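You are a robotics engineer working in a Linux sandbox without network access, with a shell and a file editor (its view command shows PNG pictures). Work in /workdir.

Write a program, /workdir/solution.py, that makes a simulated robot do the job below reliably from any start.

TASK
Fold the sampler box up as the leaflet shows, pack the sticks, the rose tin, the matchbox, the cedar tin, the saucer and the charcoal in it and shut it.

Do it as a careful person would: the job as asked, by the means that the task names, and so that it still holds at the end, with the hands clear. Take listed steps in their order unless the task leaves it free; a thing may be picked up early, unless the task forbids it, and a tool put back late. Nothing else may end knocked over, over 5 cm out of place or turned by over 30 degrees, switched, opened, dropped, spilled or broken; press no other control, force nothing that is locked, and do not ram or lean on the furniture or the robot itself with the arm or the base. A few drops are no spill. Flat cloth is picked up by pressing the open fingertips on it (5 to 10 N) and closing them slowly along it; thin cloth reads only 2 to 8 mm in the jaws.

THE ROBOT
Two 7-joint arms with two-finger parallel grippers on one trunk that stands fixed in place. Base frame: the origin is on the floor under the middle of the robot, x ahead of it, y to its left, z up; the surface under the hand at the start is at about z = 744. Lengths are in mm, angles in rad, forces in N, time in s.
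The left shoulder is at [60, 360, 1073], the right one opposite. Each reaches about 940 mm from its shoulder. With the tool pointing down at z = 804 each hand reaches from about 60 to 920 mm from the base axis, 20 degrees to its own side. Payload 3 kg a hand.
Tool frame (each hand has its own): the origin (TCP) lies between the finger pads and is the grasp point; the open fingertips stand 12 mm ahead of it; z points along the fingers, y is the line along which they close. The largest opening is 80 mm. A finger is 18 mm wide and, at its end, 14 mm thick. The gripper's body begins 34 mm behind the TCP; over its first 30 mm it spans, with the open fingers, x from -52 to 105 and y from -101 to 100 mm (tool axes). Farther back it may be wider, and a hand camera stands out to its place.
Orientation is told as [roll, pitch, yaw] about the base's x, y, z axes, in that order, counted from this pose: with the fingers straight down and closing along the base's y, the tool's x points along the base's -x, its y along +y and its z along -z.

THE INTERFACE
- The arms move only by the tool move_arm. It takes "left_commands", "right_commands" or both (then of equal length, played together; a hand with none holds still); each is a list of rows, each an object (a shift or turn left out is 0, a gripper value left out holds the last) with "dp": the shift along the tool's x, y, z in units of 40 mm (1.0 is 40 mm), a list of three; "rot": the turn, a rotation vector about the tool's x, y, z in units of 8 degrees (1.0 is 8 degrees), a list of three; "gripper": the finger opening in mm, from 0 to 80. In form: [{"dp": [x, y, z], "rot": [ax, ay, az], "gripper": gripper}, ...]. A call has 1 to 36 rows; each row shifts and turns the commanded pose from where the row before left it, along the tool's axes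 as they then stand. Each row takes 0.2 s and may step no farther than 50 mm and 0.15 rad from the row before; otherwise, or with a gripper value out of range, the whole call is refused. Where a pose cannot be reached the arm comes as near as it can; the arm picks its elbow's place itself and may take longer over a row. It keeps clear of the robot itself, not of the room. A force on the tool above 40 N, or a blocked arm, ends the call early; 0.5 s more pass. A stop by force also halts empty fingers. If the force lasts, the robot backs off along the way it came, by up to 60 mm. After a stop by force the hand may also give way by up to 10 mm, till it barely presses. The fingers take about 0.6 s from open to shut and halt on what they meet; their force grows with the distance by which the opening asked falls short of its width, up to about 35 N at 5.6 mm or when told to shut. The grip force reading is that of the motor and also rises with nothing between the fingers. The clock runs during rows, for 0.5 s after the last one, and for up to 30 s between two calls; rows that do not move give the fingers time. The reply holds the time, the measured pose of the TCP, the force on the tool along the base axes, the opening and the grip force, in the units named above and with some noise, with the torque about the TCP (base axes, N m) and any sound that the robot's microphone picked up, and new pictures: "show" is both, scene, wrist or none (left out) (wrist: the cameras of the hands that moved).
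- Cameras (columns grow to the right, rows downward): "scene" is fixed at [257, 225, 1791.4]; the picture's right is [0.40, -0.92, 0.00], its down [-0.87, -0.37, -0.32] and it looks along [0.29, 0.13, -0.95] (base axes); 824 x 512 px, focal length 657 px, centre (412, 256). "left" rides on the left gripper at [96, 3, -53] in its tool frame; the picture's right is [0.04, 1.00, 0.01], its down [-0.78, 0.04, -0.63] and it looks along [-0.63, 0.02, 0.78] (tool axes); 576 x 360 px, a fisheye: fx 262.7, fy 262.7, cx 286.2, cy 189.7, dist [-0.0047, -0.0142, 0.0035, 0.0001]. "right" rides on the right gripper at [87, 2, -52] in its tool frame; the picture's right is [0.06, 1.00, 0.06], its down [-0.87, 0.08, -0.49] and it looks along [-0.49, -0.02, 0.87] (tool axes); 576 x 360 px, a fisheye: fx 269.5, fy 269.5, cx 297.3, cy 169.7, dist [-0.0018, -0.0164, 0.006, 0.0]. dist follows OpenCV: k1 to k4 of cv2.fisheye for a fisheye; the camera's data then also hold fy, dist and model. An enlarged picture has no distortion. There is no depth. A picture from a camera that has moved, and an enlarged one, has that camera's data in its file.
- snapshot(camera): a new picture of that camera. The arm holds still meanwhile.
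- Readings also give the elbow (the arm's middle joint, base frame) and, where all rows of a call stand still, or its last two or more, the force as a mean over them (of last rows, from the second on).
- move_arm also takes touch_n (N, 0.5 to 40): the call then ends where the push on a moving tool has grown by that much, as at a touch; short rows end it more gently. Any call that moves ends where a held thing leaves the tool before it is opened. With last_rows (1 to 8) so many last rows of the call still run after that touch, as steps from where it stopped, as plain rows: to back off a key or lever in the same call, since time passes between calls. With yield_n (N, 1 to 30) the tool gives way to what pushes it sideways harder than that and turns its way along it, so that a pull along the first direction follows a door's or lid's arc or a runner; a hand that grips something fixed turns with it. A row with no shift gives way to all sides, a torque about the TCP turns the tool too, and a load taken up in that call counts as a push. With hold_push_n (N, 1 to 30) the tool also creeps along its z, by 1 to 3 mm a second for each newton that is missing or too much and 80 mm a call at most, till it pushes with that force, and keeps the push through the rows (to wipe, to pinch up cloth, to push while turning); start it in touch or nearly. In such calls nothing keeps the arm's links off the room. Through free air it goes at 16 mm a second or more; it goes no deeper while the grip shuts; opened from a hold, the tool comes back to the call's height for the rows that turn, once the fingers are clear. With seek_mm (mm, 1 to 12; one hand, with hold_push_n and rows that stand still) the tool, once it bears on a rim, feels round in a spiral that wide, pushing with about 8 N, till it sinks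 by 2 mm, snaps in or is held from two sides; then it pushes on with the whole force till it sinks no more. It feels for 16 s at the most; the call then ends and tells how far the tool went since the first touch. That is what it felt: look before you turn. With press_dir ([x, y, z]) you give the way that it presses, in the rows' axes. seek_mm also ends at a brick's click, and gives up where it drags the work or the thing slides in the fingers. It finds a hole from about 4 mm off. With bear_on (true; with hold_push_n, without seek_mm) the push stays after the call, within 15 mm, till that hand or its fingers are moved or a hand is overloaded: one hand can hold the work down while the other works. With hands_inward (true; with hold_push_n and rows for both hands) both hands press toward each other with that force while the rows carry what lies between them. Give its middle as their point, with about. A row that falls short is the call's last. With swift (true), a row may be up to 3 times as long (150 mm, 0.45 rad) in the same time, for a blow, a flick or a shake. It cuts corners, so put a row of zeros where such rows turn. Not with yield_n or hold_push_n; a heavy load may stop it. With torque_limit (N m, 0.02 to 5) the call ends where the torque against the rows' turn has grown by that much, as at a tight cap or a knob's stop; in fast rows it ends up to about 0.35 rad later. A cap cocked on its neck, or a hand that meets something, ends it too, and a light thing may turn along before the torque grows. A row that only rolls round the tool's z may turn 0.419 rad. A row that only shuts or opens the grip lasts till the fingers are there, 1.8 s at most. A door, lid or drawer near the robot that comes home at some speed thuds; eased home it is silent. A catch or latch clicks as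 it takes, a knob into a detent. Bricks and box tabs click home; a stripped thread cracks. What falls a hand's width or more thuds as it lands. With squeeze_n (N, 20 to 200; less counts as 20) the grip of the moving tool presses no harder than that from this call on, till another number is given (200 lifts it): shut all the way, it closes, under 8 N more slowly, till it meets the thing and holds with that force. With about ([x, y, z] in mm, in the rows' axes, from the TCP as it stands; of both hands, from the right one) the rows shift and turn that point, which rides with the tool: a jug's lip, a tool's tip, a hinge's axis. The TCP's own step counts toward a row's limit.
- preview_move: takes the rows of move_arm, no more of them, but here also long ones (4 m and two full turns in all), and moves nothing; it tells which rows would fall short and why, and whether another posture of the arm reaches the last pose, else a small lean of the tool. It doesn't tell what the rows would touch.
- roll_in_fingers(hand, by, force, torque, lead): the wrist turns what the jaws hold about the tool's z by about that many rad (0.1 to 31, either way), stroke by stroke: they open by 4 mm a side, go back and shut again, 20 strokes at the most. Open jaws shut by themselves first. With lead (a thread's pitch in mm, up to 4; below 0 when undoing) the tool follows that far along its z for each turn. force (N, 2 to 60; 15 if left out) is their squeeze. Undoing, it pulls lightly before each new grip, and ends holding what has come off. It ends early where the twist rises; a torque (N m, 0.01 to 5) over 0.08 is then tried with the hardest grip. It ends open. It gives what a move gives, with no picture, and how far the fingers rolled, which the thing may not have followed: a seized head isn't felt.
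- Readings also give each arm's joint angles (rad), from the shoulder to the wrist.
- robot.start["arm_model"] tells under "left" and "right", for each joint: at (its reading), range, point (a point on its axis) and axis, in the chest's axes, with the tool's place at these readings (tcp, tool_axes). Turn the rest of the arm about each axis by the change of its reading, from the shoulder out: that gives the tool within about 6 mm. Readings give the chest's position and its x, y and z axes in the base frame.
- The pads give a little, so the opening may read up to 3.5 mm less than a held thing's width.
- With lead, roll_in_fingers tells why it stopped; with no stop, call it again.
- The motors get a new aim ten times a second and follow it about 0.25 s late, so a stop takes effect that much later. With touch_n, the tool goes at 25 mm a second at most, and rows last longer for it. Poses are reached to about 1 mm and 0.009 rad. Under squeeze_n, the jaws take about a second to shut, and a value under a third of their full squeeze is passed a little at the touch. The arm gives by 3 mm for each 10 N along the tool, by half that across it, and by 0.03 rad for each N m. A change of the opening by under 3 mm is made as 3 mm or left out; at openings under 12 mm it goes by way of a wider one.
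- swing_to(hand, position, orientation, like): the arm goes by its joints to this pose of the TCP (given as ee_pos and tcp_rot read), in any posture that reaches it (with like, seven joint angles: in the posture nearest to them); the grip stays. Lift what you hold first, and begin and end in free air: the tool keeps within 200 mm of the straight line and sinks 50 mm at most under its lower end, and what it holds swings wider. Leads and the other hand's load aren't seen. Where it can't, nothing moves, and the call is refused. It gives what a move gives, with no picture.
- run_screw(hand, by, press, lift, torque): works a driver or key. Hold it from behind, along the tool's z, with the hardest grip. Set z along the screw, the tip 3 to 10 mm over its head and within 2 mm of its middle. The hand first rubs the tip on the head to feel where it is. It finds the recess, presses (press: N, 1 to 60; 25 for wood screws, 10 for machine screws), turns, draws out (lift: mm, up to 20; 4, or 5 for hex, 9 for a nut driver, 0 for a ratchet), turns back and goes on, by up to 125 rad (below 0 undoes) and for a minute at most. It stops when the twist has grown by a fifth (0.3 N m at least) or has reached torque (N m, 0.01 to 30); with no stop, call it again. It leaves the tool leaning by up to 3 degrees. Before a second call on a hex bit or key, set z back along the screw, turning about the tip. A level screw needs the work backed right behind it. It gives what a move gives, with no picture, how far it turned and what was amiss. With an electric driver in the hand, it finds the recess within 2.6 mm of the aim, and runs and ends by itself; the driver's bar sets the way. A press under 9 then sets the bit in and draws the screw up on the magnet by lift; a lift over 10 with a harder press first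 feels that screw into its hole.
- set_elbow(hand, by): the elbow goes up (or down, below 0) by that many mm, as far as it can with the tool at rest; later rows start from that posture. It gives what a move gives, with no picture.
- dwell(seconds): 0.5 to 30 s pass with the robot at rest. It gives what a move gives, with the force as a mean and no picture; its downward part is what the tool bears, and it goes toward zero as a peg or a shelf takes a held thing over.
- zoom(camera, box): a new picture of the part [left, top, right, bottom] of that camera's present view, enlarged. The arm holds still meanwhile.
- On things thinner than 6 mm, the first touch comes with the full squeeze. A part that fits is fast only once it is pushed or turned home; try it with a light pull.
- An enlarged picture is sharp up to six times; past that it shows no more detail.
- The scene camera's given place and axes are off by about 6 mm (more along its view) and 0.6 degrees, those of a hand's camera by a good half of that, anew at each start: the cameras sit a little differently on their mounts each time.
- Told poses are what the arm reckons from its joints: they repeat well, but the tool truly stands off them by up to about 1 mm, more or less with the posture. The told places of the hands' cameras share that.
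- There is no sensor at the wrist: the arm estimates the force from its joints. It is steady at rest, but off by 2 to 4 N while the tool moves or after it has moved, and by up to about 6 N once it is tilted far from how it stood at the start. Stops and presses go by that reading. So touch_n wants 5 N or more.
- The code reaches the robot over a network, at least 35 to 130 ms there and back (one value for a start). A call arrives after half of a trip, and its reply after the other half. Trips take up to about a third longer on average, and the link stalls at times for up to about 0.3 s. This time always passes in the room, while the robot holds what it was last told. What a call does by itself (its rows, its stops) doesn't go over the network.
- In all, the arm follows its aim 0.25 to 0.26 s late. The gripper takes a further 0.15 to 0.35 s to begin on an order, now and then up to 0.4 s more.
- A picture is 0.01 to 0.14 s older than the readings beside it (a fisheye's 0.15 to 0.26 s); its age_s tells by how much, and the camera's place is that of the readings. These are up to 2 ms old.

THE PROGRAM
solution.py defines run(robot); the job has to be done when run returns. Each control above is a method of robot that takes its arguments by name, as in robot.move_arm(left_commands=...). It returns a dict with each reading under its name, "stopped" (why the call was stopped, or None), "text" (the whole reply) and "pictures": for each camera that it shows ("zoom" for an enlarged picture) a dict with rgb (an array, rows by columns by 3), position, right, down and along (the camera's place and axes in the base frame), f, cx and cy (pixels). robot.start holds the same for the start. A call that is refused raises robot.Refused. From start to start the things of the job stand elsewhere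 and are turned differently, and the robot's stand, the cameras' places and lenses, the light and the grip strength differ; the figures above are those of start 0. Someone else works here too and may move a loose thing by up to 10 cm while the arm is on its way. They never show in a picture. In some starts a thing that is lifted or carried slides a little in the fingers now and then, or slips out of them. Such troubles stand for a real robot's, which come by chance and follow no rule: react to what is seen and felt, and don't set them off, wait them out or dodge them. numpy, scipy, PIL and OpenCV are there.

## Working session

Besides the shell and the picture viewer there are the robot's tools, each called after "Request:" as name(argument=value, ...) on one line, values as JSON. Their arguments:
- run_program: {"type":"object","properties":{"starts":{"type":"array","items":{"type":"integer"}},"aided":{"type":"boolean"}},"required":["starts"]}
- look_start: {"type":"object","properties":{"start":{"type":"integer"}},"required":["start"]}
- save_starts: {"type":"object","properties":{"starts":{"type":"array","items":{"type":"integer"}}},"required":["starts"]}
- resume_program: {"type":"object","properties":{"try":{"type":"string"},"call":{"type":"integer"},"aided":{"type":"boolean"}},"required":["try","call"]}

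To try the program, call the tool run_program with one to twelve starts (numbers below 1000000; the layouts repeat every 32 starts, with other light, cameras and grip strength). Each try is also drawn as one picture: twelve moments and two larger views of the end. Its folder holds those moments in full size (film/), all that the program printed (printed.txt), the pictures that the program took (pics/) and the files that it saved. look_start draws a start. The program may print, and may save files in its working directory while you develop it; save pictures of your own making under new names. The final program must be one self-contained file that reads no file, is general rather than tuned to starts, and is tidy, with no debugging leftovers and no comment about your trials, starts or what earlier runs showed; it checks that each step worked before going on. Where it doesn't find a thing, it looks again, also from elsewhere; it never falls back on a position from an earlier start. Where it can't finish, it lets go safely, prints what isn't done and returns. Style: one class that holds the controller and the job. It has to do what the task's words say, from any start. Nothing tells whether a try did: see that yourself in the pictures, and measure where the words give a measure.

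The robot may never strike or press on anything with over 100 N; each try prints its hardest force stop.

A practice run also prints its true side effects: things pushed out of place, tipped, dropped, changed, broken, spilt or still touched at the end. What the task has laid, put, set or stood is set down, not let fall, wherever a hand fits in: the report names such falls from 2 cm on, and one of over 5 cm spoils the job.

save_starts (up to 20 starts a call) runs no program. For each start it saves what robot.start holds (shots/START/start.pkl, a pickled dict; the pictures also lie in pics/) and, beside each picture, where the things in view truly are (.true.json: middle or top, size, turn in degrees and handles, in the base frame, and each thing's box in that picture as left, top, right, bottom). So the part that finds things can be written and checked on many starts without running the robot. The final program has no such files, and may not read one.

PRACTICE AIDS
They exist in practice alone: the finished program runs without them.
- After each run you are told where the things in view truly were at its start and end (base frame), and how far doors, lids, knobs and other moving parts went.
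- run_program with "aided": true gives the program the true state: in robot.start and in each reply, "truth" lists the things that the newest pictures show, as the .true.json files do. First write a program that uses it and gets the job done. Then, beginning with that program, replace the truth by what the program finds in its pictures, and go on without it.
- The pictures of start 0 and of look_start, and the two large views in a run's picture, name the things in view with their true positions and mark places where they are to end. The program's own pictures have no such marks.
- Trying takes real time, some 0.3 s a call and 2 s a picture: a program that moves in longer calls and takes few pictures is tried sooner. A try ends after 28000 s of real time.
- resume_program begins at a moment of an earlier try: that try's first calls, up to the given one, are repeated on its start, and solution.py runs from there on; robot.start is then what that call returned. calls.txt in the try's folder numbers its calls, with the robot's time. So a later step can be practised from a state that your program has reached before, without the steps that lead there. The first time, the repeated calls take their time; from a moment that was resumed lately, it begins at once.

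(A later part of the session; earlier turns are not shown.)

```bash
cd /workdir && cat src/f_fold.py
```

```text
    # ----- Folding ----------------------------------------------------------------------------

    def near_hold(self, angle, pitch=0, rise=0):
        """The right hand on the near side, which stands at `angle`; pitch lifts the lid's end."""
        foot = vec(0, -191, 0)
        point = vec(-86.5 - 40 * cos(angle), -20, 1.5 + 40 * sin(angle))
        return self.pose(foot + rx(pitch) @ (point - foot) + vec(0, 0, rise),
                         rx(pitch) @ ry(angle - 90) @ rz(90), (0, 0, 0))

    def far_hold(self, angle=90, pitch=0, rise=0):
        """The left hand on the far side; a pitch below zero lifts the front end."""
        foot = vec(0, 86.5, 0)
        point = vec(86.5 + 40 * cos(angle), 65, 1.5 + 40 * sin(angle))
        return self.pose(foot + rx(pitch) @ (point - foot) + vec(0, 0, rise),
                         rx(pitch) @ ry(90 - angle) @ rx(-12) @ rz(-90), (0, 0, 0))

    def front_hold(self, pitch=0, rise=0):
        """The right hand on the finished front wall; pitch lifts the lid's end."""
        foot = vec(0, -88, 0)
        return self.pose(foot + rx(pitch) @ (vec(0, -83.2, 26) - foot) + vec(0, 0, rise), rx(pitch) @ rz(180))

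    def best_place(self, tasks):
        """Where the box should lie for the arms to follow tasks(), a list of hands with their poses."""
        now, best = self.box, (0, None)
        depths = sorted((55, 75, 95, 120, 145, 170, 200), key=lambda depth: abs(depth - 95) + 2 * abs(depth - self.from_edge()))
        for skew, aside, depth in product((0, -8, -16, -24), sorted({0, self.leeway}), depths):
            x, y, _ = self.table_point(depth, self.station - aside)
            self.box = dict(now, x=x, y=y, yaw=self.edge[1] + skew)
            enough = 0.25 if skew or aside else 0.6
            if best[0] < enough and self.on_table(edges_at(self.box)[0])[:, 0].max() < LEAFLET_FOOT - 15:
                ease = min(self.ease(hand, poses) for hand, poses in tasks())
                best = max(best, (ease, self.box), key=lambda entry: entry[0])
        self.box = now
        if best[1] is None:
            raise Setback('there is no place for the box that both arms reach')
        return best[1]

    def overhang_place(self):
        """The nearest place, by drawing only, at which the near side stands out over the table's edge."""
        front, rear = self.from_edge((0, -167, 0)), self.from_edge((0, 320, 0))
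        share = (167 - 20) / 487
        skew = self.box['yaw'] - self.edge[1]
        for _ in range(3):
            goal = (116 - 9 * abs(math.tan(math.radians(skew)))) * cos(skew)
            if self.from_edge((0, -20, 0)) < goal + 3:
                return None
            if front < goal:
                ends = front, front + (goal - front) / share
            else:
                ends = (goal - share * min(rear, goal)) / (1 - share), min(rear, goal)
            skew = math.degrees(math.asin((ends[0] - ends[1]) / 487))
        yaw = self.edge[1] + skew
        x, y, _ = self.to_base((0, -167, 0)) + rz(self.edge[1])[:, 0] * (ends[0] - front) + 167 * rz(yaw)[:, 1]
        return dict(x=x, y=y, yaw=yaw)

    def draw_to_edge(self):
        """Draws the blank by its two ends till a finger can get under the near side."""
        def pusher(hand, gap, z, lean):
            if hand == 'left':
                return self.pose((76.5 + gap, 319, z), ry(-lean), (9, 0, TIP), 0)
            return self.pose((84 + gap, -167, z), ry(-lean) @ rz(180), (-9, 0, TIP), 0)

        for _ in range(3):
            goal = self.overhang_place()
            if goal is None:
                return
            lean = {hand: self.lean_to_reach(hand, lambda lean: pusher(hand, 5, 0, lean), range(least, 46))
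                    for hand, least in zip(HANDS, (3, 26))}
            for hand in HANDS:
                self.travel(hand, pusher(hand, 5, 60, lean[hand]), pusher(hand, 5, 0, lean[hand]), pusher(hand, -70, 0, lean[hand]))
            for gap, z, stride in ((5, 15, 20), (5, 0.4, 3), (0, 0.4, 3)):
                self.move(*[[pusher(hand, gap, z, lean[hand])] for hand in HANDS], stride=stride)
            self.box.update(goal)
            self.move(*[[pusher(hand, 0, 0.4, lean[hand])] for hand in HANDS], stride=5, hold=1)
            self.move(*[[pusher(hand, 4, 8, lean[hand]), pusher(hand, 4, 110, lean[hand])] for hand in HANDS], hold=1)
            self.look(*HANDS)
        raise Setback('the blank does not come to the edge of the table')

    def raise_near_side(self):
        """Lifts the near side from below, creases it and takes it in the right hand."""
        def holder(z):
            return self.pose((45, 68, z), rx(-15) @ rz(-90), grip=70)

        def lifter(x, z, lean=20, y=-20):
            return self.pose((x, y, z), ry(-lean) @ rz(90), (0, 30, TIP), 60)

        def over():
            return [lifter(-86.5 - 40 * cos(a) + 2.5 * sin(a), 1.5 + 38 * sin(a) + 2.5 * cos(a)) for a in (88, 105, 118, 130)]

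        if self.box['near side'] > 55:
            return
        self.draw_to_edge()
        arc = [lifter(-79.2 - 49 * cos(a), -9 + 49 * sin(a) - a / 10) for a in (0, 8, 16, 24, 32, 40, 50, 60, 70)]
        self.travel('left', holder(70), holder(-4))
        self.go('left', holder(12), stride=25)
        self.travel('right', lifter(-142, 60, y=-90), lifter(-142, 10), lifter(-142, -9), arc[-1], over()[-1], self.near_hold(66))
        self.go('right', lifter(-142, 10), stride=25)
        self.move([holder(-5)], [lifter(-142, -9)], stride=1.5, hold=1)
        self.go('right', *arc, stride=8, hold=1)
        self.look(*HANDS, expect={'near side': 65})
        self.require('near side', 45)
        self.go('right', *over(), stride=6, hold=1)
        self.look(*HANDS, expect={'near side': 128})
        self.require('near side', 112)
        self.go('right', self.near_hold(68), stride=10)
        self.close_on('right', 'near side', CARD)
        self.go('left', holder(30), self.pose((60, 200, 130), rx(-15) @ rz(-90)))

    def raise_far_side(self):
        """Tilts the far side off the table, hooks it up, creases it and takes it in the left hand."""
        def hook(x, z, lean):
            return self.pose((x, 50, z), ry(lean) @ rx(-8) @ rz(-90), (0, 40, TIP), 80)

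        def over():
            return [hook(86.5 + 40 * cos(a) - 2.5 * sin(a), 1.5 + 40 * sin(a) + 2.5 * cos(a), 10) for a in (105, 118, 130)]

        def stroke():
            return [hook(143, 70, 16), hook(143, 3, 16), hook(114, 16, -9), over()[-1], self.far_hold()]

        if self.box['far side'] > 55:
            return
        self.pinch('right', 'near side', CARD, self.near_hold(self.box['near side']), self.near_hold(76))
        self.box = self.best_place(lambda: [('left', stroke()), ('right', [self.near_hold(66, 6, 4), self.near_hold(76)])])
        self.go('right', self.near_hold(70, rise=1), self.near_hold(70), stride=8, twist=2, hold=1)
        self.look(*HANDS, expect={'near side': 70})
        self.travel('left', *stroke())
        self.go('right', self.near_hold(66, 6, 4), hold=2)
        x, _, z = self.tilted_point('far side', (135.5, 50, 0), pitch=6, lift=22)
        if z < 12:
            raise Setback('the blank slid in the fingers')
        self.go('left', hook(x + 7, 16, 16), stride=15)
        self.go('left', hook(x + 7, 3, 16), hook(x - 7, 3, 16), stride=4)
        self.move([hook(126, 3, 8), hook(124, 3, 0), hook(120, 10, -5), hook(114, 16, -9)],
                  [self.near_hold(72, 3, 2)] + [self.near_hold(76)] * 3, stride=8)
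        self.move([hook(102, 26, 0), hook(86, 32, 10)], [self.near_hold(73), self.near_hold(70)], stride=8, hold=1)
        self.look(*HANDS, expect={'far side': 84})
        self.require('far side', 55)
        self.go('left', *over(), stride=6, hold=1)
        self.look(*HANDS, expect={'far side': 128})
        self.require('far side', 112)
        self.go('left', self.far_hold(85), stride=15)
        self.close_on('left', 'far side', CARD)
        self.release('right')
        self.go('right', backed(self.aim['right'], 40), self.pose((-60, -130, 110), rz(90)))

    def tilted_point(self, panel, point, **guess):
        """Where a point of the blank is, in the box frame, while the right hand tilts it."""
        slack = dict(x=8, y=8, yaw=4, lift=10, pitch=4, roll=4)
        box = fit_box([self.view(hand) for hand in HANDS], dict(self.box, **guess), slack, self.errors)[0]
        position, axes = panel_frames(box)[panel]
        return self.to_box(position + axes @ point)

    def shift_blank(self, *strokes):
        """Takes the blank by its far side to a place where the right hand can make these strokes."""
        self.pinch('left', 'far side', CARD, self.far_hold(self.box['far side']), self.far_hold())
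        self.box = self.best_place(lambda: [('left', [self.far_hold()])] + [('right', stroke()) for stroke in strokes])
        self.go('left', self.far_hold(), self.far_hold(rise=-2), stride=8, twist=3, hold=1)
        self.look(*HANDS, expect={'near side': 62, 'far side': 90})

    def ear_stroke(self, hand, sign, way=BACK_EAR_WAY, height=20):
        """Poses with which the shut fingers push an ear round; the way is given for the far back ear."""
        end = 1 if hand == 'left' else -1

        def pusher(x, y, z):
            def leaning(lean):
                return self.pose((sign * x, end * y, z), ry(-lean) @ rx(-15 * end) @ rz(-90 * end), grip=0)
            return leaning(self.lean_to_reach(hand, leaning, range(-15, 16)))

        return [pusher(*way[0], 80), *[pusher(x, y, height) for x, y in way], pusher(*way[-1], 80)]

    def sweep_ear(self, hand, stroke):
        self.travel(hand, *stroke, height=90)
        self.go(hand, raised(stroke[0], -15, 0), hold=2)
        self.go(hand, stroke[1], stride=20)
        self.go(hand, *stroke[2:], stride=12, hold=1)

    def fold_front_ears(self):
        """Turns both front ears in; the near one less, as its side still leans out."""
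        def near():
            return self.ear_stroke('right', -1, LEANING_EAR_WAY, 28)

        def far():
            return self.ear_stroke('right', 1, FRONT_EAR_WAY)

        for name, stroke, least, rest in (('near front ear', near, 42, 62), ('far front ear', far, 70, 82)):
            if self.box[name] < least:
                self.shift_blank(stroke)
                self.sweep_ear('right', stroke())
                self.look(*HANDS, expect={name: rest})
                self.require(name, least)

    def roll_front_wall(self):
        """Raises the front wall and rolls the inner wall over both ears, leaving the jaws astride it."""
        def lifter(y, z):
            return self.pose((20, y, z), rx(15) @ rz(90), (-9, 0, TIP), 10)

        def roller(x, y, z, lean):
            return self.pose((x, y, z), ry(-lean) @ rz(90), (-9, -40, TIP), 80)

        def turner(yaw, lean):
            return self.pose((0, -62, 35), rz(yaw - 90) @ ry(lean) @ rz(90), (0, -47, TIP))

        def fork(z, opening):
            return self.pose((0, -66, z), rz(180), (0, -opening / 2, TIP), opening)

        def turning():
            return [turner(yaw, 15) for yaw in range(90, 166, 15)] + [turner(180, 0)]

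        def stroke():
            return [lifter(-200, 70), lifter(-200, 6), lifter(-60, 72), roller(-46, -58, 65, 24), roller(-7, -54, 35, 0),
                    *turning(), fork(20, 24)]

        self.shift_blank(stroke)
        self.travel('right', *stroke(), height=90)
        self.move([self.far_hold(83, pitch=-4.5)], [lifter(-200, 70)])
        self.go('right', lifter(-200, 15), stride=15)
        self.go('right', lifter(-200, 6), lifter(-185, 6), stride=4)
        self.move([self.far_hold(83, rise=-2)], [lifter(-180, 12)], stride=4)
        self.go('right', *[lifter(*point) for point in ((-176, 25), (-168, 40), (-157, 50), (-135, 64), (-110, 76), (-90, 84))],
                stride=10)
        self.go('left', self.far_hold(rise=-2), hold=1)
        self.look(*HANDS, expect={'front wall': 77, 'wall top': 29, 'inner wall': 7, 'near front ear': 84, 'far front ear': 89})
        self.require('front wall', 55)
        self.go('right', lifter(-75, 82), lifter(-60, 72), stride=10)
        self.jaws['right'] = 80
        self.go('right', roller(-46, -58, 70, 0), roller(-46, -58, 68, 12), roller(-46, -58, 65, 24), stride=10)
        self.go('right', roller(-10, -58, 65, 22), stride=8)
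        self.go('right', roller(-7, -50, 54, 12), roller(-7, -52, 44, 4), roller(-7, -54, 35, 0), stride=4, hold=1)
        self.go('right', *turning(), hold=1)
        self.look(*HANDS, expect={'front wall': 90, 'wall top': 97, 'inner wall': 31, 'near side': 90, 'near front ear': 90})
        self.require('front wall', 78)
        self.release('left')
        self.go('right', *[fork(35, opening) for opening in range(75, 23, -5)], fork(20, 24), stride=3)
        self.go('left', self.far_hold(rise=60), self.within_reach('left', self.pose((20, 170, 120), rx(-12) @ rz(-90))))

    def lock_front_wall(self):
        """Squeezes the doubled wall together and presses it down, so that its tabs click into their slots.

        The tabs scrape over the floor, which takes several squeezes.
        """
        def astride(z, y=-83, grip=None):
            return self.pose((0, y, z), rz(180), grip=grip)

        def squeeze():
            for _ in range(8):
                if self.grip('right', 0, hold=0) < 10.5:
                    return
                self.grip('right', self.opening('right') + 8, hold=0)
            raise Setback('the inner wall does not go down')

        for force, stride in ((33, 0.8), (38, 1.2), (38, 2.5)):
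            self.go('right', astride(18, -81), stride=3)
            squeeze()
            self.look(*HANDS, expect={'wall top': 71, 'inner wall': 108})
            self.grip('right', 15, hold=0)
            self.go('right', astride(12), stride=3)
            squeeze()
            self.touch('right', astride(-14), force - 2, stride)
            self.grip('right', 13, hold=0)
            if self.clicks < 2:
                self.touch('right', astride(-18), force, stride)
            self.go('right', astride(14), astride(14, grip=30 if self.clicks >= 2 else 15), stride=3, hold=2)
            if self.clicks >= 2:
                break
        else:
            raise Setback('the tabs do not take')
        self.loose = [name for name in HINGES if name not in LOCKED]
        self.go('right', astride(80), hold=1)
        self.look(*HANDS, expect=dict.fromkeys(LOCKED, 90))
        self.leeway = 90 + self.toward_middle(90)
        self.station += self.toward_middle(90)

    def fold_back_ears(self):
        for name, sign in (('near back ear', -1), ('far back ear', 1)):
            if self.box[name] < 83:
                self.shift_tray(lambda: [('left', self.ear_stroke('left', sign))])
                self.sweep_ear('left', self.ear_stroke('left', sign))
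                self.look('left', expect={name: 90})
                self.require(name, 83)

    def shift_tray(self, tasks):
        """Slides the tray to a place that suits the tasks, and holds it down there."""
        now, hold = self.box, self.front_hold()
        self.box = goal = self.best_place(lambda: tasks() + [('right', [self.front_hold(), self.front_hold(10)])])
        there = self.front_hold(), self.front_hold(10)
        self.box = now
        self.pinch('right', 'front wall', 3 * CARD, hold, *there)
        self.go('right', hold, stride=3)
        ahead = self.shifted('left', (0, max(self.to_box(vec(goal['x'], goal['y'], 0))[1], 0), 0))
        self.box = goal
        self.move([ahead], [self.front_hold()], stride=10, twist=2)
        self.go('right', self.front_hold(rise=-5), stride=3, hold=1)
        self.look(*HANDS)

    def raise_back_wall(self):
        """Stands the back wall and the lid up to crease them, then lays the lid back on the table."""
        def lifter(y, z, lean=35):
            return self.pose((0, y, z), rx(-lean) @ rz(-90), (-9, 0, -6), 0)

        def on_arc(angle):
            return lifter(86.5 + 250 * cos(angle), 1.5 + 250 * sin(angle))

        def stroke():
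            return [lifter(365, 120), lifter(365, 62), on_arc(45), on_arc(92), lifter(74, 246, 48), lifter(101, 70, 44), lifter(330, 120),
                    self.pose((0, 330, 0), rz(-90)), self.pose((0, 147, 0), rz(-90))]

        self.shift_tray(lambda: [('left', stroke())])
        self.travel('left', *stroke())
        self.go('right', self.front_hold(10))
        self.go('left', lifter(365, 62), lifter(328, 62), stride=10)
        self.move([on_arc(16)], [self.front_hold(rise=-2)], twist=3.5)
        self.go('left', *[on_arc(angle) for angle in (25, 35, 45, 55, 65, 75, 85, 92)], stride=25)
        self.go('left', lifter(74, 246, 48), lifter(88, 170, 48), lifter(101, 70, 44), stride=15, hold=1)
        self.look(*HANDS, expect={'back wall': 88, 'lid': 14})
        self.require('back wall', 70)
        self.go('left', lifter(200, 90, 44), lifter(320, 130), self.pose((0, 300, 250), rz(-90)), stride=25)
        self.go('left', self.within_reach('left', self.pose((-30, 200, 270), rz(-20), grip=80)), hold=2)
        self.look(*HANDS, expect={'back wall': 36, 'lid': 12})

    def lay_lid_flat(self):
        def presser(share, along=195):
            wall, lid = share * self.box['back wall'], share * (self.box['back wall'] + self.box['lid'])
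            point = (0, 86.5 + 49 * cos(wall) + along * cos(lid), 3 + 49 * sin(wall) + along * sin(lid))
            return self.pose(point, rz(-90), (9, 0, TIP), 60)

        arc = [presser(share) for share in np.linspace(1.15, 0.04, 10)]
        self.travel('left', *arc, presser(0, 10), height=250)
        self.go('left', *arc, stride=15)
        self.go('left', presser(0), stride=3, hold=1)
        self.go('left', *arc[:2:-1], hold=1)
        self.look(*HANDS, expect={'back wall': 15, 'lid': -3})
        self.go('left', self.pose((0, 160, 120), rx(-10) @ rz(-90)), self.pose((0, 145, 25), rx(-10) @ rz(-90)), stride=25)
        self.go('left', self.pose((0, 147, 0), rx(-10) @ rz(-90)), stride=3, hold=2)
        self.go('left', self.pose((0, 240, 130), rz(-90)), hold=1)
        self.look('left', expect={'back wall': 4, 'lid': 3})

    def stand_up(self, name, right_over):
        """Hooks a wing or the flap up with one finger while the other holds the lid down.

        Creased right over, it springs back to upright; else it is left leaning outward.
        """
        _, hinge, outward, _ = PANELS[name]
        hinge, outward = vec(hinge[0], hinge[1] or 228, 0), vec(*outward, 0)
        yaw = 0 if name == 'flap' else -90
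        sign = round(outward @ rz(yaw)[:, 1])

        def fork(out, z, lean, opening=80, finger=-1):
            return self.pose(hinge + out * outward + vec(0, 0, z), turn(np.cross((0, 0, 1), outward), lean) @ rz(yaw),
                             (0, finger * sign * opening / 2, TIP), opening)

        def stroke():
            return [fork(-40, 110, 0), fork(-24, 100, 14), fork(-24, 70, 18), fork(-52, 35, 18), fork(-55, 3, -25, 36), fork(-25, 0, 3, 36, 1),
                    fork(8, 35, 0, 36, 1), fork(-10, 120, 0, 36, 1)]

        self.shift_tray(lambda: [('left', stroke())])
        self.travel('left', *stroke(), height=120)
        position, axes = panel_frames(self.box)['lid']
        height = self.to_box(position + axes @ (hinge + 40 * outward))[2]
        self.move([fork(-24, 100, 14)], [self.front_hold(float(np.clip(8 - height / 6, 0, 8)))], hold=1)
        self.go('left', fork(-24, 70, 18), fork(-24, 35, 18), stride=20)
        self.go('left', fork(-52, 35, 18), stride=6)
        self.go('right', self.front_hold(rise=-8), stride=3)
        self.go('left', fork(-52, 20, 9), fork(-53, 4, 0), fork(-54, -1, -8), stride=4, hold=1)
        closing = ((68, -15), (57, -22), (46, -25), (36, -25)) if right_over else ((68, -13), (56, -19), (48, -23))
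        for opening, lean in closing:
            self.go('left', fork(-55 if right_over else -53, -3 - 14 * sin(lean), lean, opening), stride=2, twist=2)
        if right_over:
            self.go('left', fork(-56, 3, -15, 36), fork(-59, 3, -5, 36), stride=3, twist=4)
            self.go('left', fork(-25, -1, 3, 36, 1), stride=1, twist=1.2, hold=2)
            self.go('left', fork(-20, 20, 0, 36, 1), fork(8, 35, 0, 36, 1), fork(8, 70, 0, 36, 1), stroke()[-1], stride=20, hold=1)
        else:
            self.go('left', fork(-53, 4, -8), fork(-53, 120, 0), stride=20, hold=1)
        self.look('left', expect={name: 90 if right_over else 56, 'back wall': 2, 'lid': 3})
        self.require(name, 84 if right_over else 40)

    def set_for_packing(self):
        self.shift_tray(self.shutting_strokes)
        self.go('right', self.front_hold(), stride=3)
        self.release('right')
        self.go('right', self.front_hold(rise=90), hold=1)
        self.look(*HANDS)
        self.things.clear()
```

```bash
cd /workdir && cat src/c_arm.py; grep -n "^def \|^[A-Z_, ]* = " src/a_model.py src/b_vision.py | cut -c1-170
```

```text
# ---------------------------------------------------------------------------------------------
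# Arms
# ---------------------------------------------------------------------------------------------

ARM_LENGTH = 719.0                      # shoulder to wrist, stretched
WRIST_BACK, WRIST_ASIDE = 207.0, 88.0   # the wrist's place behind and beside the TCP


def arm_of(start, hand):
    """The arm's model in the base frame, with a cautious guess of where the wall on the right is."""
    model = start['arm_model'][hand]
    chest, axes = vec(*start['chest position']), np.array(start['chest axes'])
    axis = np.array(model['axis']) @ axes
    return dict(at=vec(*model['at']), range=np.array(model['range']), point=np.array(model['point']) @ axes + chest,
                axis=axis / np.linalg.norm(axis, axis=1, keepdims=True), tcp=vec(*model['tcp']) @ axes + chest,
                tool=(np.array(model['tool_axes']) @ axes).T, side=1 if hand == 'left' else -1, wall=vec(0, 1, 0, -590))


def forward(arm, joints):
    """For many postures at once: TCP, tool axes, a point on each joint, and the Jacobian."""
    axes, shift = np.tile(np.eye(3), (len(joints), 1, 1)), np.zeros((len(joints), 3))
    points, spins = [], []
    for point, axis, angle in zip(arm['point'], arm['axis'], (joints - arm['at']).T):
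        points.append(axes @ point + shift)
        spins.append(axes @ axis)
        axes = axes @ rotation(np.outer(angle, axis))
        shift = points[-1] - axes @ point
    tcp, points, spins = axes @ arm['tcp'] + shift, np.stack(points, 1), np.stack(spins, 1)
    jacobian = np.concatenate([np.cross(spins, tcp[:, None] - points) / 1000, spins], 2).transpose(0, 2, 1)
    return tcp, axes @ arm['tool'], points, jacobian


def solve(arm, joints, pose, rounds):
    """The postures nearest to the given ones that reach the pose, and by how much each misses it."""
    for _ in range(rounds):
        tcp, axes, _, jacobian = forward(arm, joints)
        miss = np.concatenate([(pose[0] - tcp) / 1000, rotvec(pose[1] @ axes.transpose(0, 2, 1))], 1)
        back = jacobian.transpose(0, 2, 1)
        step = (back @ np.linalg.solve(jacobian @ back + 1e-5 * np.eye(6), miss[..., None]))[..., 0]
        joints = np.clip(joints + step / np.maximum(abs(step).max(1, keepdims=True) / 0.3, 1), *arm['range'].T)
    return joints, abs(miss).max(1)


def between(a, b, share):
    return a[0] + (b[0] - a[0]) * share, a[1] @ rotation(rotvec(a[1].T @ b[1]) * share)


def backed(pose, distance, grip=None):
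    """The pose drawn back along the fingers."""
    return pose[0] - distance * pose[1][:, 2], pose[1], grip


def raised(pose, height, grip=None):
    return pose[0] + vec(0, 0, height), pose[1], grip


def steps_between(a, b, stride, twist):
    angle = math.degrees(np.linalg.norm(rotvec(a[1].T @ b[1])))
    return max(1, math.ceil(np.linalg.norm(b[0] - a[0]) / stride), math.ceil(angle / twist))


def balls(arm, joints, also=None):
    """Middles and radii of balls that stand for the forearm, the wrist and the hand, the last `also` at another pose."""
    tcp, axes, points, jacobian = forward(arm, joints)
    elbow, wrist = points[:, 3], points[:, 4]
    forearm, motor = arm['side'] * jacobian[:, 3:, 4], -arm['side'] * jacobian[:, 3:, 5]
    parts = [(elbow + 60 * jacobian[:, 3:, 3], 66), (elbow - 60 * jacobian[:, 3:, 3], 66), (wrist + 280 * forearm, 62),
             (wrist + 190 * forearm + 30 * motor, 55), (wrist + 90 * forearm + 85 * motor, 38), (wrist + 80 * motor, 55), (wrist, 55)]
    hands = [(tcp, axes)] + ([(also[0][None], also[1][None])] if also else [])
    parts += [(tcp + axes @ vec(*at), radius) for tcp, axes in hands for at, radius in (
        ((0, 0, -250), 50), ((0, 0, -200), 46), ((0, 0, -150), 46), ((0, 72, -65), 34), ((0, -72, -65), 34),
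        ((-10, 0, -75), 44), ((92, 0, -65), 28), ((0, 0, -10), 25))]
    return np.stack([middle for middle, _ in parts], 1), vec(*[radius for _, radius in parts])


def clearance(ours, theirs):
    """The least gap between either forearm and the other arm with its hand."""
    gaps = np.linalg.norm(ours[0][:, :, None] - theirs[0][:, None], axis=-1) - ours[1][:, None] - theirs[1]
    return np.minimum(gaps[:, :7].min((1, 2)), gaps[:, :, :7].min((1, 2)))


def off_wall(arm, parts, count=None):
    """How well each posture keeps its first `count` balls off the wall on the right; 1 is ample."""
    return ((parts[0] @ arm['wall'][:3] - arm['wall'][3] - parts[1])[:, :count].min(1) - 20) / 30


def comfort(arm, joints, other):
    """How far each posture is from limits, singular poses, collisions and an awkward elbow; 1 is ample."""
    _, _, points, jacobian = forward(arm, joints)
    parts, elbow = balls(arm, joints), points[:, 3] - arm['point'][0]
    shoulder = points[:, 1:2] + vec(60, -60)[:, None] * jacobian[:, None, 3:, 1], vec(66, 66)
    return np.min([np.minimum(joints - arm['range'][:, 0], arm['range'][:, 1] - joints).min(1) / 0.35,
                   np.linalg.svd(jacobian, compute_uv=False)[:, -1] / 0.07,
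                   (clearance(parts, other) - 25) / 50 if other else np.ones(len(joints)),
                   (clearance(parts, shoulder) - 20) / 40, off_wall(arm, parts, 10),
                   (elbow[:, 2] + 130) / 120, (elbow[:, 0] + 260) / 60], 0)


def good_postures(arm, now, poses, other=None):
    """Postures at the first pose from which the arm can follow all the poses, with their comfort, the best first."""
    toward = -arm['side'] * math.radians(bearing(poses[0][0] - arm['point'][0]))
    seeds = [now] + [(toward + swivel, lean, -swivel, 2.0, 0.5 * swivel * lean, 1.0, roll)
                     for swivel in np.arange(-1.8, 1.9, 0.3) for lean in (-0.4, 0.3, 0.8) for roll in (-2.4, 0.8)]
    first, miss = solve(arm, np.array(seeds), poses[0], 30)
    first = first[miss < 1e-3]
    if not len(first):
        return []
    joints, worst = first, comfort(arm, first, other)
    for share in (0.3, 0.5, 0.7):
        worst = np.minimum(worst, off_wall(arm, balls(arm, now + share * (first - now))) + 0.3)
    for a, b in zip(poses, poses[1:]):
        count = steps_between(a, b, 30, 8)
        for k in range(count):
            joints, miss = solve(arm, joints, between(a, b, (k + 1) / count), 3)
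            worst = np.minimum(worst, comfort(arm, joints, other) - 100 * miss)
    start = forward(arm, now[None])[0]
    bulge = np.linalg.norm(forward(arm, (first + now) / 2)[0] - (start + poses[0][0]) / 2, axis=1)
    outward = balls(arm, joints)[0][:, 1:6, 1].mean(1) * arm['side']
    score = np.minimum(worst, 1) - np.maximum(bulge - 50, 0) / 60 + outward / 400 - 0.03 * abs(first - now).max(1)
    return [(first[k], worst[k]) for k in np.argsort(-score) if worst[k] > 0.05]


def spare_reach(arm, pose):
    offset = pose[0] - WRIST_BACK * pose[1][:, 2] - arm['point'][0]
    along = offset @ pose[1][:, 2]
    return ARM_LENGTH - math.hypot(math.sqrt(offset @ offset - along ** 2) - WRIST_ASIDE, along)


def lattice(xs, ys, zs):
    return np.stack(np.meshgrid(xs, ys, zs), -1).reshape(-1, 3).astype(float)


def finger_points(pose, opening):
    half = np.vstack([lattice((-9, 0, 9), opening / 2 + vec(0, 14), (TIP, 0)),
                      lattice((-10, 10), opening / 2 + vec(12, 26), (-20, -32))])
    return pose[0] + np.vstack([half, half * (1, -1, 1)]) @ pose[1].T


BODY_POINTS = np.vstack([lattice((-30, 0, 30), range(-100, 101, 10), (-34, -65, -100)),
                         lattice((-52,), (-40, 0, 40), (-35, -100)),
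                         lattice((60, 85, 110), (-35, 0, 35), (-45, -100)),
                         lattice((-70, 0, 70), (-70, 0, 70), (-170, -260))])


def hand_solids(pose, opening):
    """Blocks that enclose a hand and its wrist."""
    gap = opening / 2
    return [placed(solid, *pose) for solid in (
        block(-12, 12, gap - 2, gap + 30, -36, 15), block(-12, 12, -gap - 30, 2 - gap, -36, 15),
        block(-56, 36, -105, 105, -130, -31), block(30, 125, -40, 40, -110, -35), block(-75, 75, -75, 75, -330, -100))]


src/a_model.py:17:HANDS = ('left', 'right')
src/a_model.py:18:OTHER = {'left': 'right', 'right': 'left'}
src/a_model.py:19:DOWN = np.diag([-1.0, 1.0, -1.0])       # tool axes at roll = pitch = yaw = 0
src/a_model.py:20:TIP = 12.0                              # fingertips ahead of the TCP
src/a_model.py:21:CARD = 3.0                              # thickness of the card
src/a_model.py:22:TABLE_DEPTH = 520.0                     # from the table's edge to the wall behind it
src/a_model.py:23:TABLE_END = 410.0                       # from the leaflet's right end to the wall on the right
src/a_model.py:24:LEAFLET_FOOT = 316.0                    # from the table's edge to the leaflet, which leans back
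src/a_model.py:25:LEAFLET_SLOPE = 0.65
src/a_model.py:32:def vec(*values):
src/a_model.py:36:def cos(degrees):
src/a_model.py:40:def sin(degrees):
src/a_model.py:44:def turn(axis, degrees):
src/a_model.py:54:def rx(degrees):
src/a_model.py:58:def ry(degrees):
src/a_model.py:62:def rz(degrees):
src/a_model.py:66:def rotvec(matrix):
src/a_model.py:70:def rotation(vector):
src/a_model.py:74:def bearing(way):
src/a_model.py:78:def wrap(degrees, period=360):
src/a_model.py:82:def prism(outline, bottom, top):
src/a_model.py:93:def block(x0, x1, y0, y1, z0, z1):
src/a_model.py:97:def placed(planes, position, axes):
src/a_model.py:102:def least_gap(points, solids):
src/a_model.py:107:def cast(origin, rays, solids):
src/a_model.py:126:def both_sides(half):
src/a_model.py:130:def cut_pattern():
src/a_model.py:156:PANELS = cut_pattern()
src/a_model.py:157:HINGES = list(PANELS)[1:]
src/a_model.py:158:LOCKED = ['front wall', 'wall top', 'inner wall', 'near side', 'far side', 'near front ear', 'far front ear']
src/a_model.py:159:SLOTS = [[(sign * 29.5, -82.4), (sign * 66, -82.4), (sign * 66, -77.9), (sign * 29.5, -77.9)] for sign in (-1, 1)]
src/a_model.py:160:TABS = [[(sign * 30, -190), (sign * 65.3, -190), (sign * 63.5, -193), (sign * 32, -193)] for sign in (-1, 1)]
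src/a_model.py:162:PIECES = ([(name, panel[3], 0, CARD, True) for name, panel in PANELS.items()]
src/a_model.py:165:PIECE_SOLIDS = [prism(*piece[1:4]) for piece in PIECES]
src/a_model.py:168:def panel_frames(box):
src/a_model.py:180:def edge_samples(spacing=5.0):
src/a_model.py:194:EDGE_POINTS, EDGE_DIRECTIONS, EDGE_PIECES = edge_samples()
src/a_model.py:197:def edges_at(box, chosen=slice(None)):
src/a_model.py:206:def on_lid(wall, lid, along, out):
src/a_model.py:212:def flat_box(x, y, z, yaw):
src/b_vision.py:5:def camera_axes(camera):
src/b_vision.py:9:def fisheye(camera, angle):
src/b_vision.py:14:def project(camera, points):
src/b_vision.py:25:def rays(camera, pixels):
src/b_vision.py:36:def sample(image, pixels):
src/b_vision.py:42:def log_colour(rgb, blur=0.7):
src/b_vision.py:46:def find_blank(camera, height):
src/b_vision.py:71:def corrected(camera, error):
src/b_vision.py:78:def tint_of(colour):
src/b_vision.py:83:def ramp(value, low, high):
src/b_vision.py:87:def on_level(camera, pixels, height):
src/b_vision.py:93:def box_solids(box):
src/b_vision.py:98:def pixel_grid(camera, spacing):
src/b_vision.py:107:def palette_of(camera, box, blockers, palette):
src/b_vision.py:119:def materials(rgb, palette):
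src/b_vision.py:131:def hinge_trials(hinges):
src/b_vision.py:135:def place_trials(hinges):
src/b_vision.py:143:def search_box(cameras, box, trials, inertia):
src/b_vision.py:177:def expected_edges(camera, box, blockers):
src/b_vision.py:205:def seek_edges(view, pixels, normals, kinds, reach):
src/b_vision.py:225:def fit_box(views, box, slack, errors, camera_slack=None, reaches=(14, 9, 6, 4, 2.5, 2)):
src/b_vision.py:268:def find_table_edge(cameras, box):
```

```bash
cd /workdir && cat dev/load.py dev/t_th3.py dev/sub.py dev/lg dev/sm; sed -n 82,125p src/a_model.py; sed -n 93,97p src/b_vision.py
```

```text
import glob, pickle, json, time, sys, os
_s=''.join(open(_f).read() for _f in sorted(glob.glob('/workdir/src/*.py'))); open('/tmp/all.py','w').write(_s); exec(compile(_s,'/tmp/all.py','exec'))
np.set_printoptions(suppress=True, precision=1, linewidth=200)
def shot(n):
    st=pickle.load(open(f'/workdir/shots/{n}/start.pkl','rb')); T={}
    for c in ('scene','left','right'):
        for t in json.load(open(f'/workdir/shots/{n}/pics/000_{c}.true.json'))['things']: T[t['name']]=t
    return st,T
def loadpic(f):
    c=json.load(open(f[:-4]+'.json')); c={k:(np.array(v) if isinstance(v,list) else v) for k,v in c.items()}; c['rgb']=cv2.imread(f)[:,:,::-1].copy(); return c
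def truebox(T):
    b=T['sampler box']; return flat_box(b['centre'][0],b['centre'][1],(b['centre'][2]-1.5+b['foot_top_z'][0]+b['foot_top_z'][1]-3)/3,b['yaw'])
def tile(ims,cols,out='/workdir/out/a.png',W=None):
    if W: ims=[cv2.resize(i,(W,int(i.shape[0]*W/i.shape[1])),interpolation=cv2.INTER_AREA) for i in ims]
    H=max(i.shape[0] for i in ims); Wd=max(i.shape[1] for i in ims); o=[]
    for i in ims:
        c=np.zeros((H,Wd,3),np.uint8); c[:i.shape[0],:i.shape[1]]=i; o.append(c)
    while len(o)%cols: o.append(o[0]*0)
    cv2.imwrite(out,np.vstack([np.hstack(o[i:i+cols]) for i in range(0,len(o),cols)])[:,:,::-1])
def mkview(c,name,box,blockers=()):
    white=palette_of(c,box,list(blockers),[vec(0,.03),vec(.12,.28)])
    return dict(c,name=name,materials=materials(c['rgb'],white),brightness=c['rgb'][...,1:].astype(np.float32).mean(2),blockers=list(blockers))
def draw(view,box,err,k=2):
    cam=corrected(view,err); im=cv2.resize(view['rgb'],None,fx=k,fy=k,interpolation=cv2.INTER_CUBIC)
    ids,px,nr,kind=expected_edges(cam,box,view['blockers']); off=seek_edges(view,px,nr,kind,np.full(len(px),3.))
    for p,o,q in zip(px,off,kind): cv2.circle(im,tuple(np.int32(((p+.5)*k-.5)*16).tolist()),24,((0,255,0) if not q else (0,255,255)) if abs(o)<2 else (0,0,255),-1,shift=4)
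    return im
from load import *
ED=pickle.load(open('/workdir/dev/edges.pkl','rb'))
def one(n):
    st,T=shot(n); P=st['pictures']; box=truebox(T); j=BoxJob(type('R',(),dict(start=st))); j.locate_blank(); b=j.box
    o='%d blank e%.0f y%.0f'%(n,math.hypot(b['x']-box['x'],b['y']-box['y']),b['yaw']-box['yaw']); bad=math.hypot(b['x']-box['x'],b['y']-box['y'])>14
    bl=[s for h in HANDS for s in hand_solids((vec(*st[h+'_ee_pos']),DOWN),80)]
    c=P['right']; pal=palette_of(c,box,bl,[vec(0,.03),vec(.12,.28)]); c=colour_maps(dict(c,palette=pal),bl+box_solids(box)); o+=' wood %s'%(100*(pal[1]-pal[0])).round()
    j=BoxJob.__new__(BoxJob); j.edge=(ED[n%32][0]*(1,1,0)+(0,0,box['z']),ED[n%32][1]); j.leaflet=j.on_table(vec(*T['box leaflet']['centre']))[1]-210 if 'box leaflet' in T else -250; j.station=j.on_table(vec(box['x'],box['y'],0))[1]
    for k in THINGS:
        p=vec(*T[k]['centre']); vis=np.isfinite(seen_at(c,c['depth'],(p+rim_of(dict(size=THINGS[k][0],yaw=T[k]['yaw'])))[None])).mean()
        s,t=find_thing(c,k,j.table_point(260,-350),400,j.may_stand); e=np.linalg.norm(t['foot'][:2]-p[:2]) if t else 999; s2=find_thing(c,k,j.table_point(260,-350),400,lambda q:j.may_stand(q)&(np.linalg.norm(q-p,axis=-1)>90))[0]
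        if (s>.5 and e>14) or (vis>.95 and s<.62) or s2>.5: o+=' | %s v%.1f s%.2f false%.2f e%.0f'%(k[:3],vis,s,s2,e); bad=True
    return o if bad or (pal[1]-pal[0])[1]>.44 or np.linalg.norm(pal[1]-pal[0])<.17 else ''
if __name__=='__main__':
    from multiprocessing import Pool
    for l in Pool(2).imap(one,sorted(int(f) for f in os.listdir('/workdir/shots'))):
        if l: print(l)
def sub(p,*pairs):
    p='/workdir/'+p; s=open(p).read()
    for a,b in zip(pairs[::2],pairs[1::2]):
        assert s.count(a)==1,(s.count(a),a)
        s=s.replace(a,b)
    open(p,'w').write(s)
def redef(p,text):
    """replaces the def with the same name (method or function)"""
    import re
    p='/workdir/'+p; s=open(p).read(); text=text.strip('\n'); m=re.match(r'( *)def (\w+)',text); ind,name=m.groups()
    a=re.search(r'^%sdef %s\('%(ind,name),s,re.M); assert a,name
    e=re.search(r'\n+(?= {0,%d}\S)|\n*\Z'%len(ind),s[a.end():])
    open(p,'w').write(s[:a.start()]+text+s[a.end()+e.start():])
#!/bin/bash
# lg [N last runs] : short logs ; env M=1 shows moves, FROM=step, T=tail lines
cd /workdir; for D in $(ls -d runs/* | tail -${1:-1}); do echo "#### $D"; sed -n "/${FROM:-==}/,\$p" $D/log.txt | ( [ -n "$M" ] && cat || grep -v '^    m' ) | cut -c1-${CUT:-230} | tail -${T:-200}; tail -3 $D/printed.txt | cut -c1-200; done
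#!/bin/bash
# sm N : one summary per run (setbacks with the step they came in)
cd /workdir; for D in $(ls -d runs/* | tail -${1:-1}); do echo "## $D $(grep '^==' $D/log.txt | tail -1)"; awk '/^==/{s=$2" "$4} /^!!|leant|struck/{print "  " s, $0}' $D/log.txt | sed 's/; the commanded pose is now the measured one//; s/!! SETBACK//' | cut -c1-${CUT:-200}; done
def prism(outline, bottom, top):
    """Half spaces (normal, offset) of a convex prism; the first is its top."""
    points = np.array(outline, float)
    planes = [(0, 0, 1, top), (0, 0, -1, -bottom)]
    for a, b in zip(points, np.roll(points, -1, 0)):
        normal = vec(b[1] - a[1], a[0] - b[0]) / np.linalg.norm(b - a)
        normal *= np.sign(normal @ (a - points.mean(0)))
        planes.append((*normal, 0, normal @ a))
    return np.array(planes)


def block(x0, x1, y0, y1, z0, z1):
    return prism([(x0, y0), (x1, y0), (x1, y1), (x0, y1)], z0, z1)


def placed(planes, position, axes):
    normals = planes[:, :3] @ axes.T
    return np.c_[normals, planes[:, 3] + normals @ position]


def least_gap(points, solids):
    """About how near the points come to the solids; below zero where one is inside."""
    return min((planes[:, :3] @ points.T - planes[:, 3:]).max(0).min() for planes in solids)


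def cast(origin, rays, solids):
    """For each ray, the first solid that it meets (-1 for none), the face through which, and how far away."""
    first = np.full(len(rays), -1)
    face = np.zeros(len(rays), int)
    depth = np.full(len(rays), np.inf)
    for index, planes in enumerate(solids):
        slope = planes[:, :3] @ rays.T + 1e-12
        reach = (planes[:, 3] - planes[:, :3] @ origin)[:, None] / slope
        entries = np.where(slope < 0, reach, -np.inf)
        entry = entries.max(0)
        hit = (entry < np.where(slope > 0, reach, np.inf).min(0)) & (entry > 0) & (entry < depth)
        first[hit], face[hit], depth[hit] = index, entries[:, hit].argmax(0), entry[hit]
    return first, face, depth


# ---------------------------------------------------------------------------------------------
# The blank
# ---------------------------------------------------------------------------------------------

def box_solids(box):
    frames = panel_frames(box)
    return [placed(solid, *frames[piece[0]]) for solid, piece in zip(PIECE_SOLIDS, PIECES)]
```

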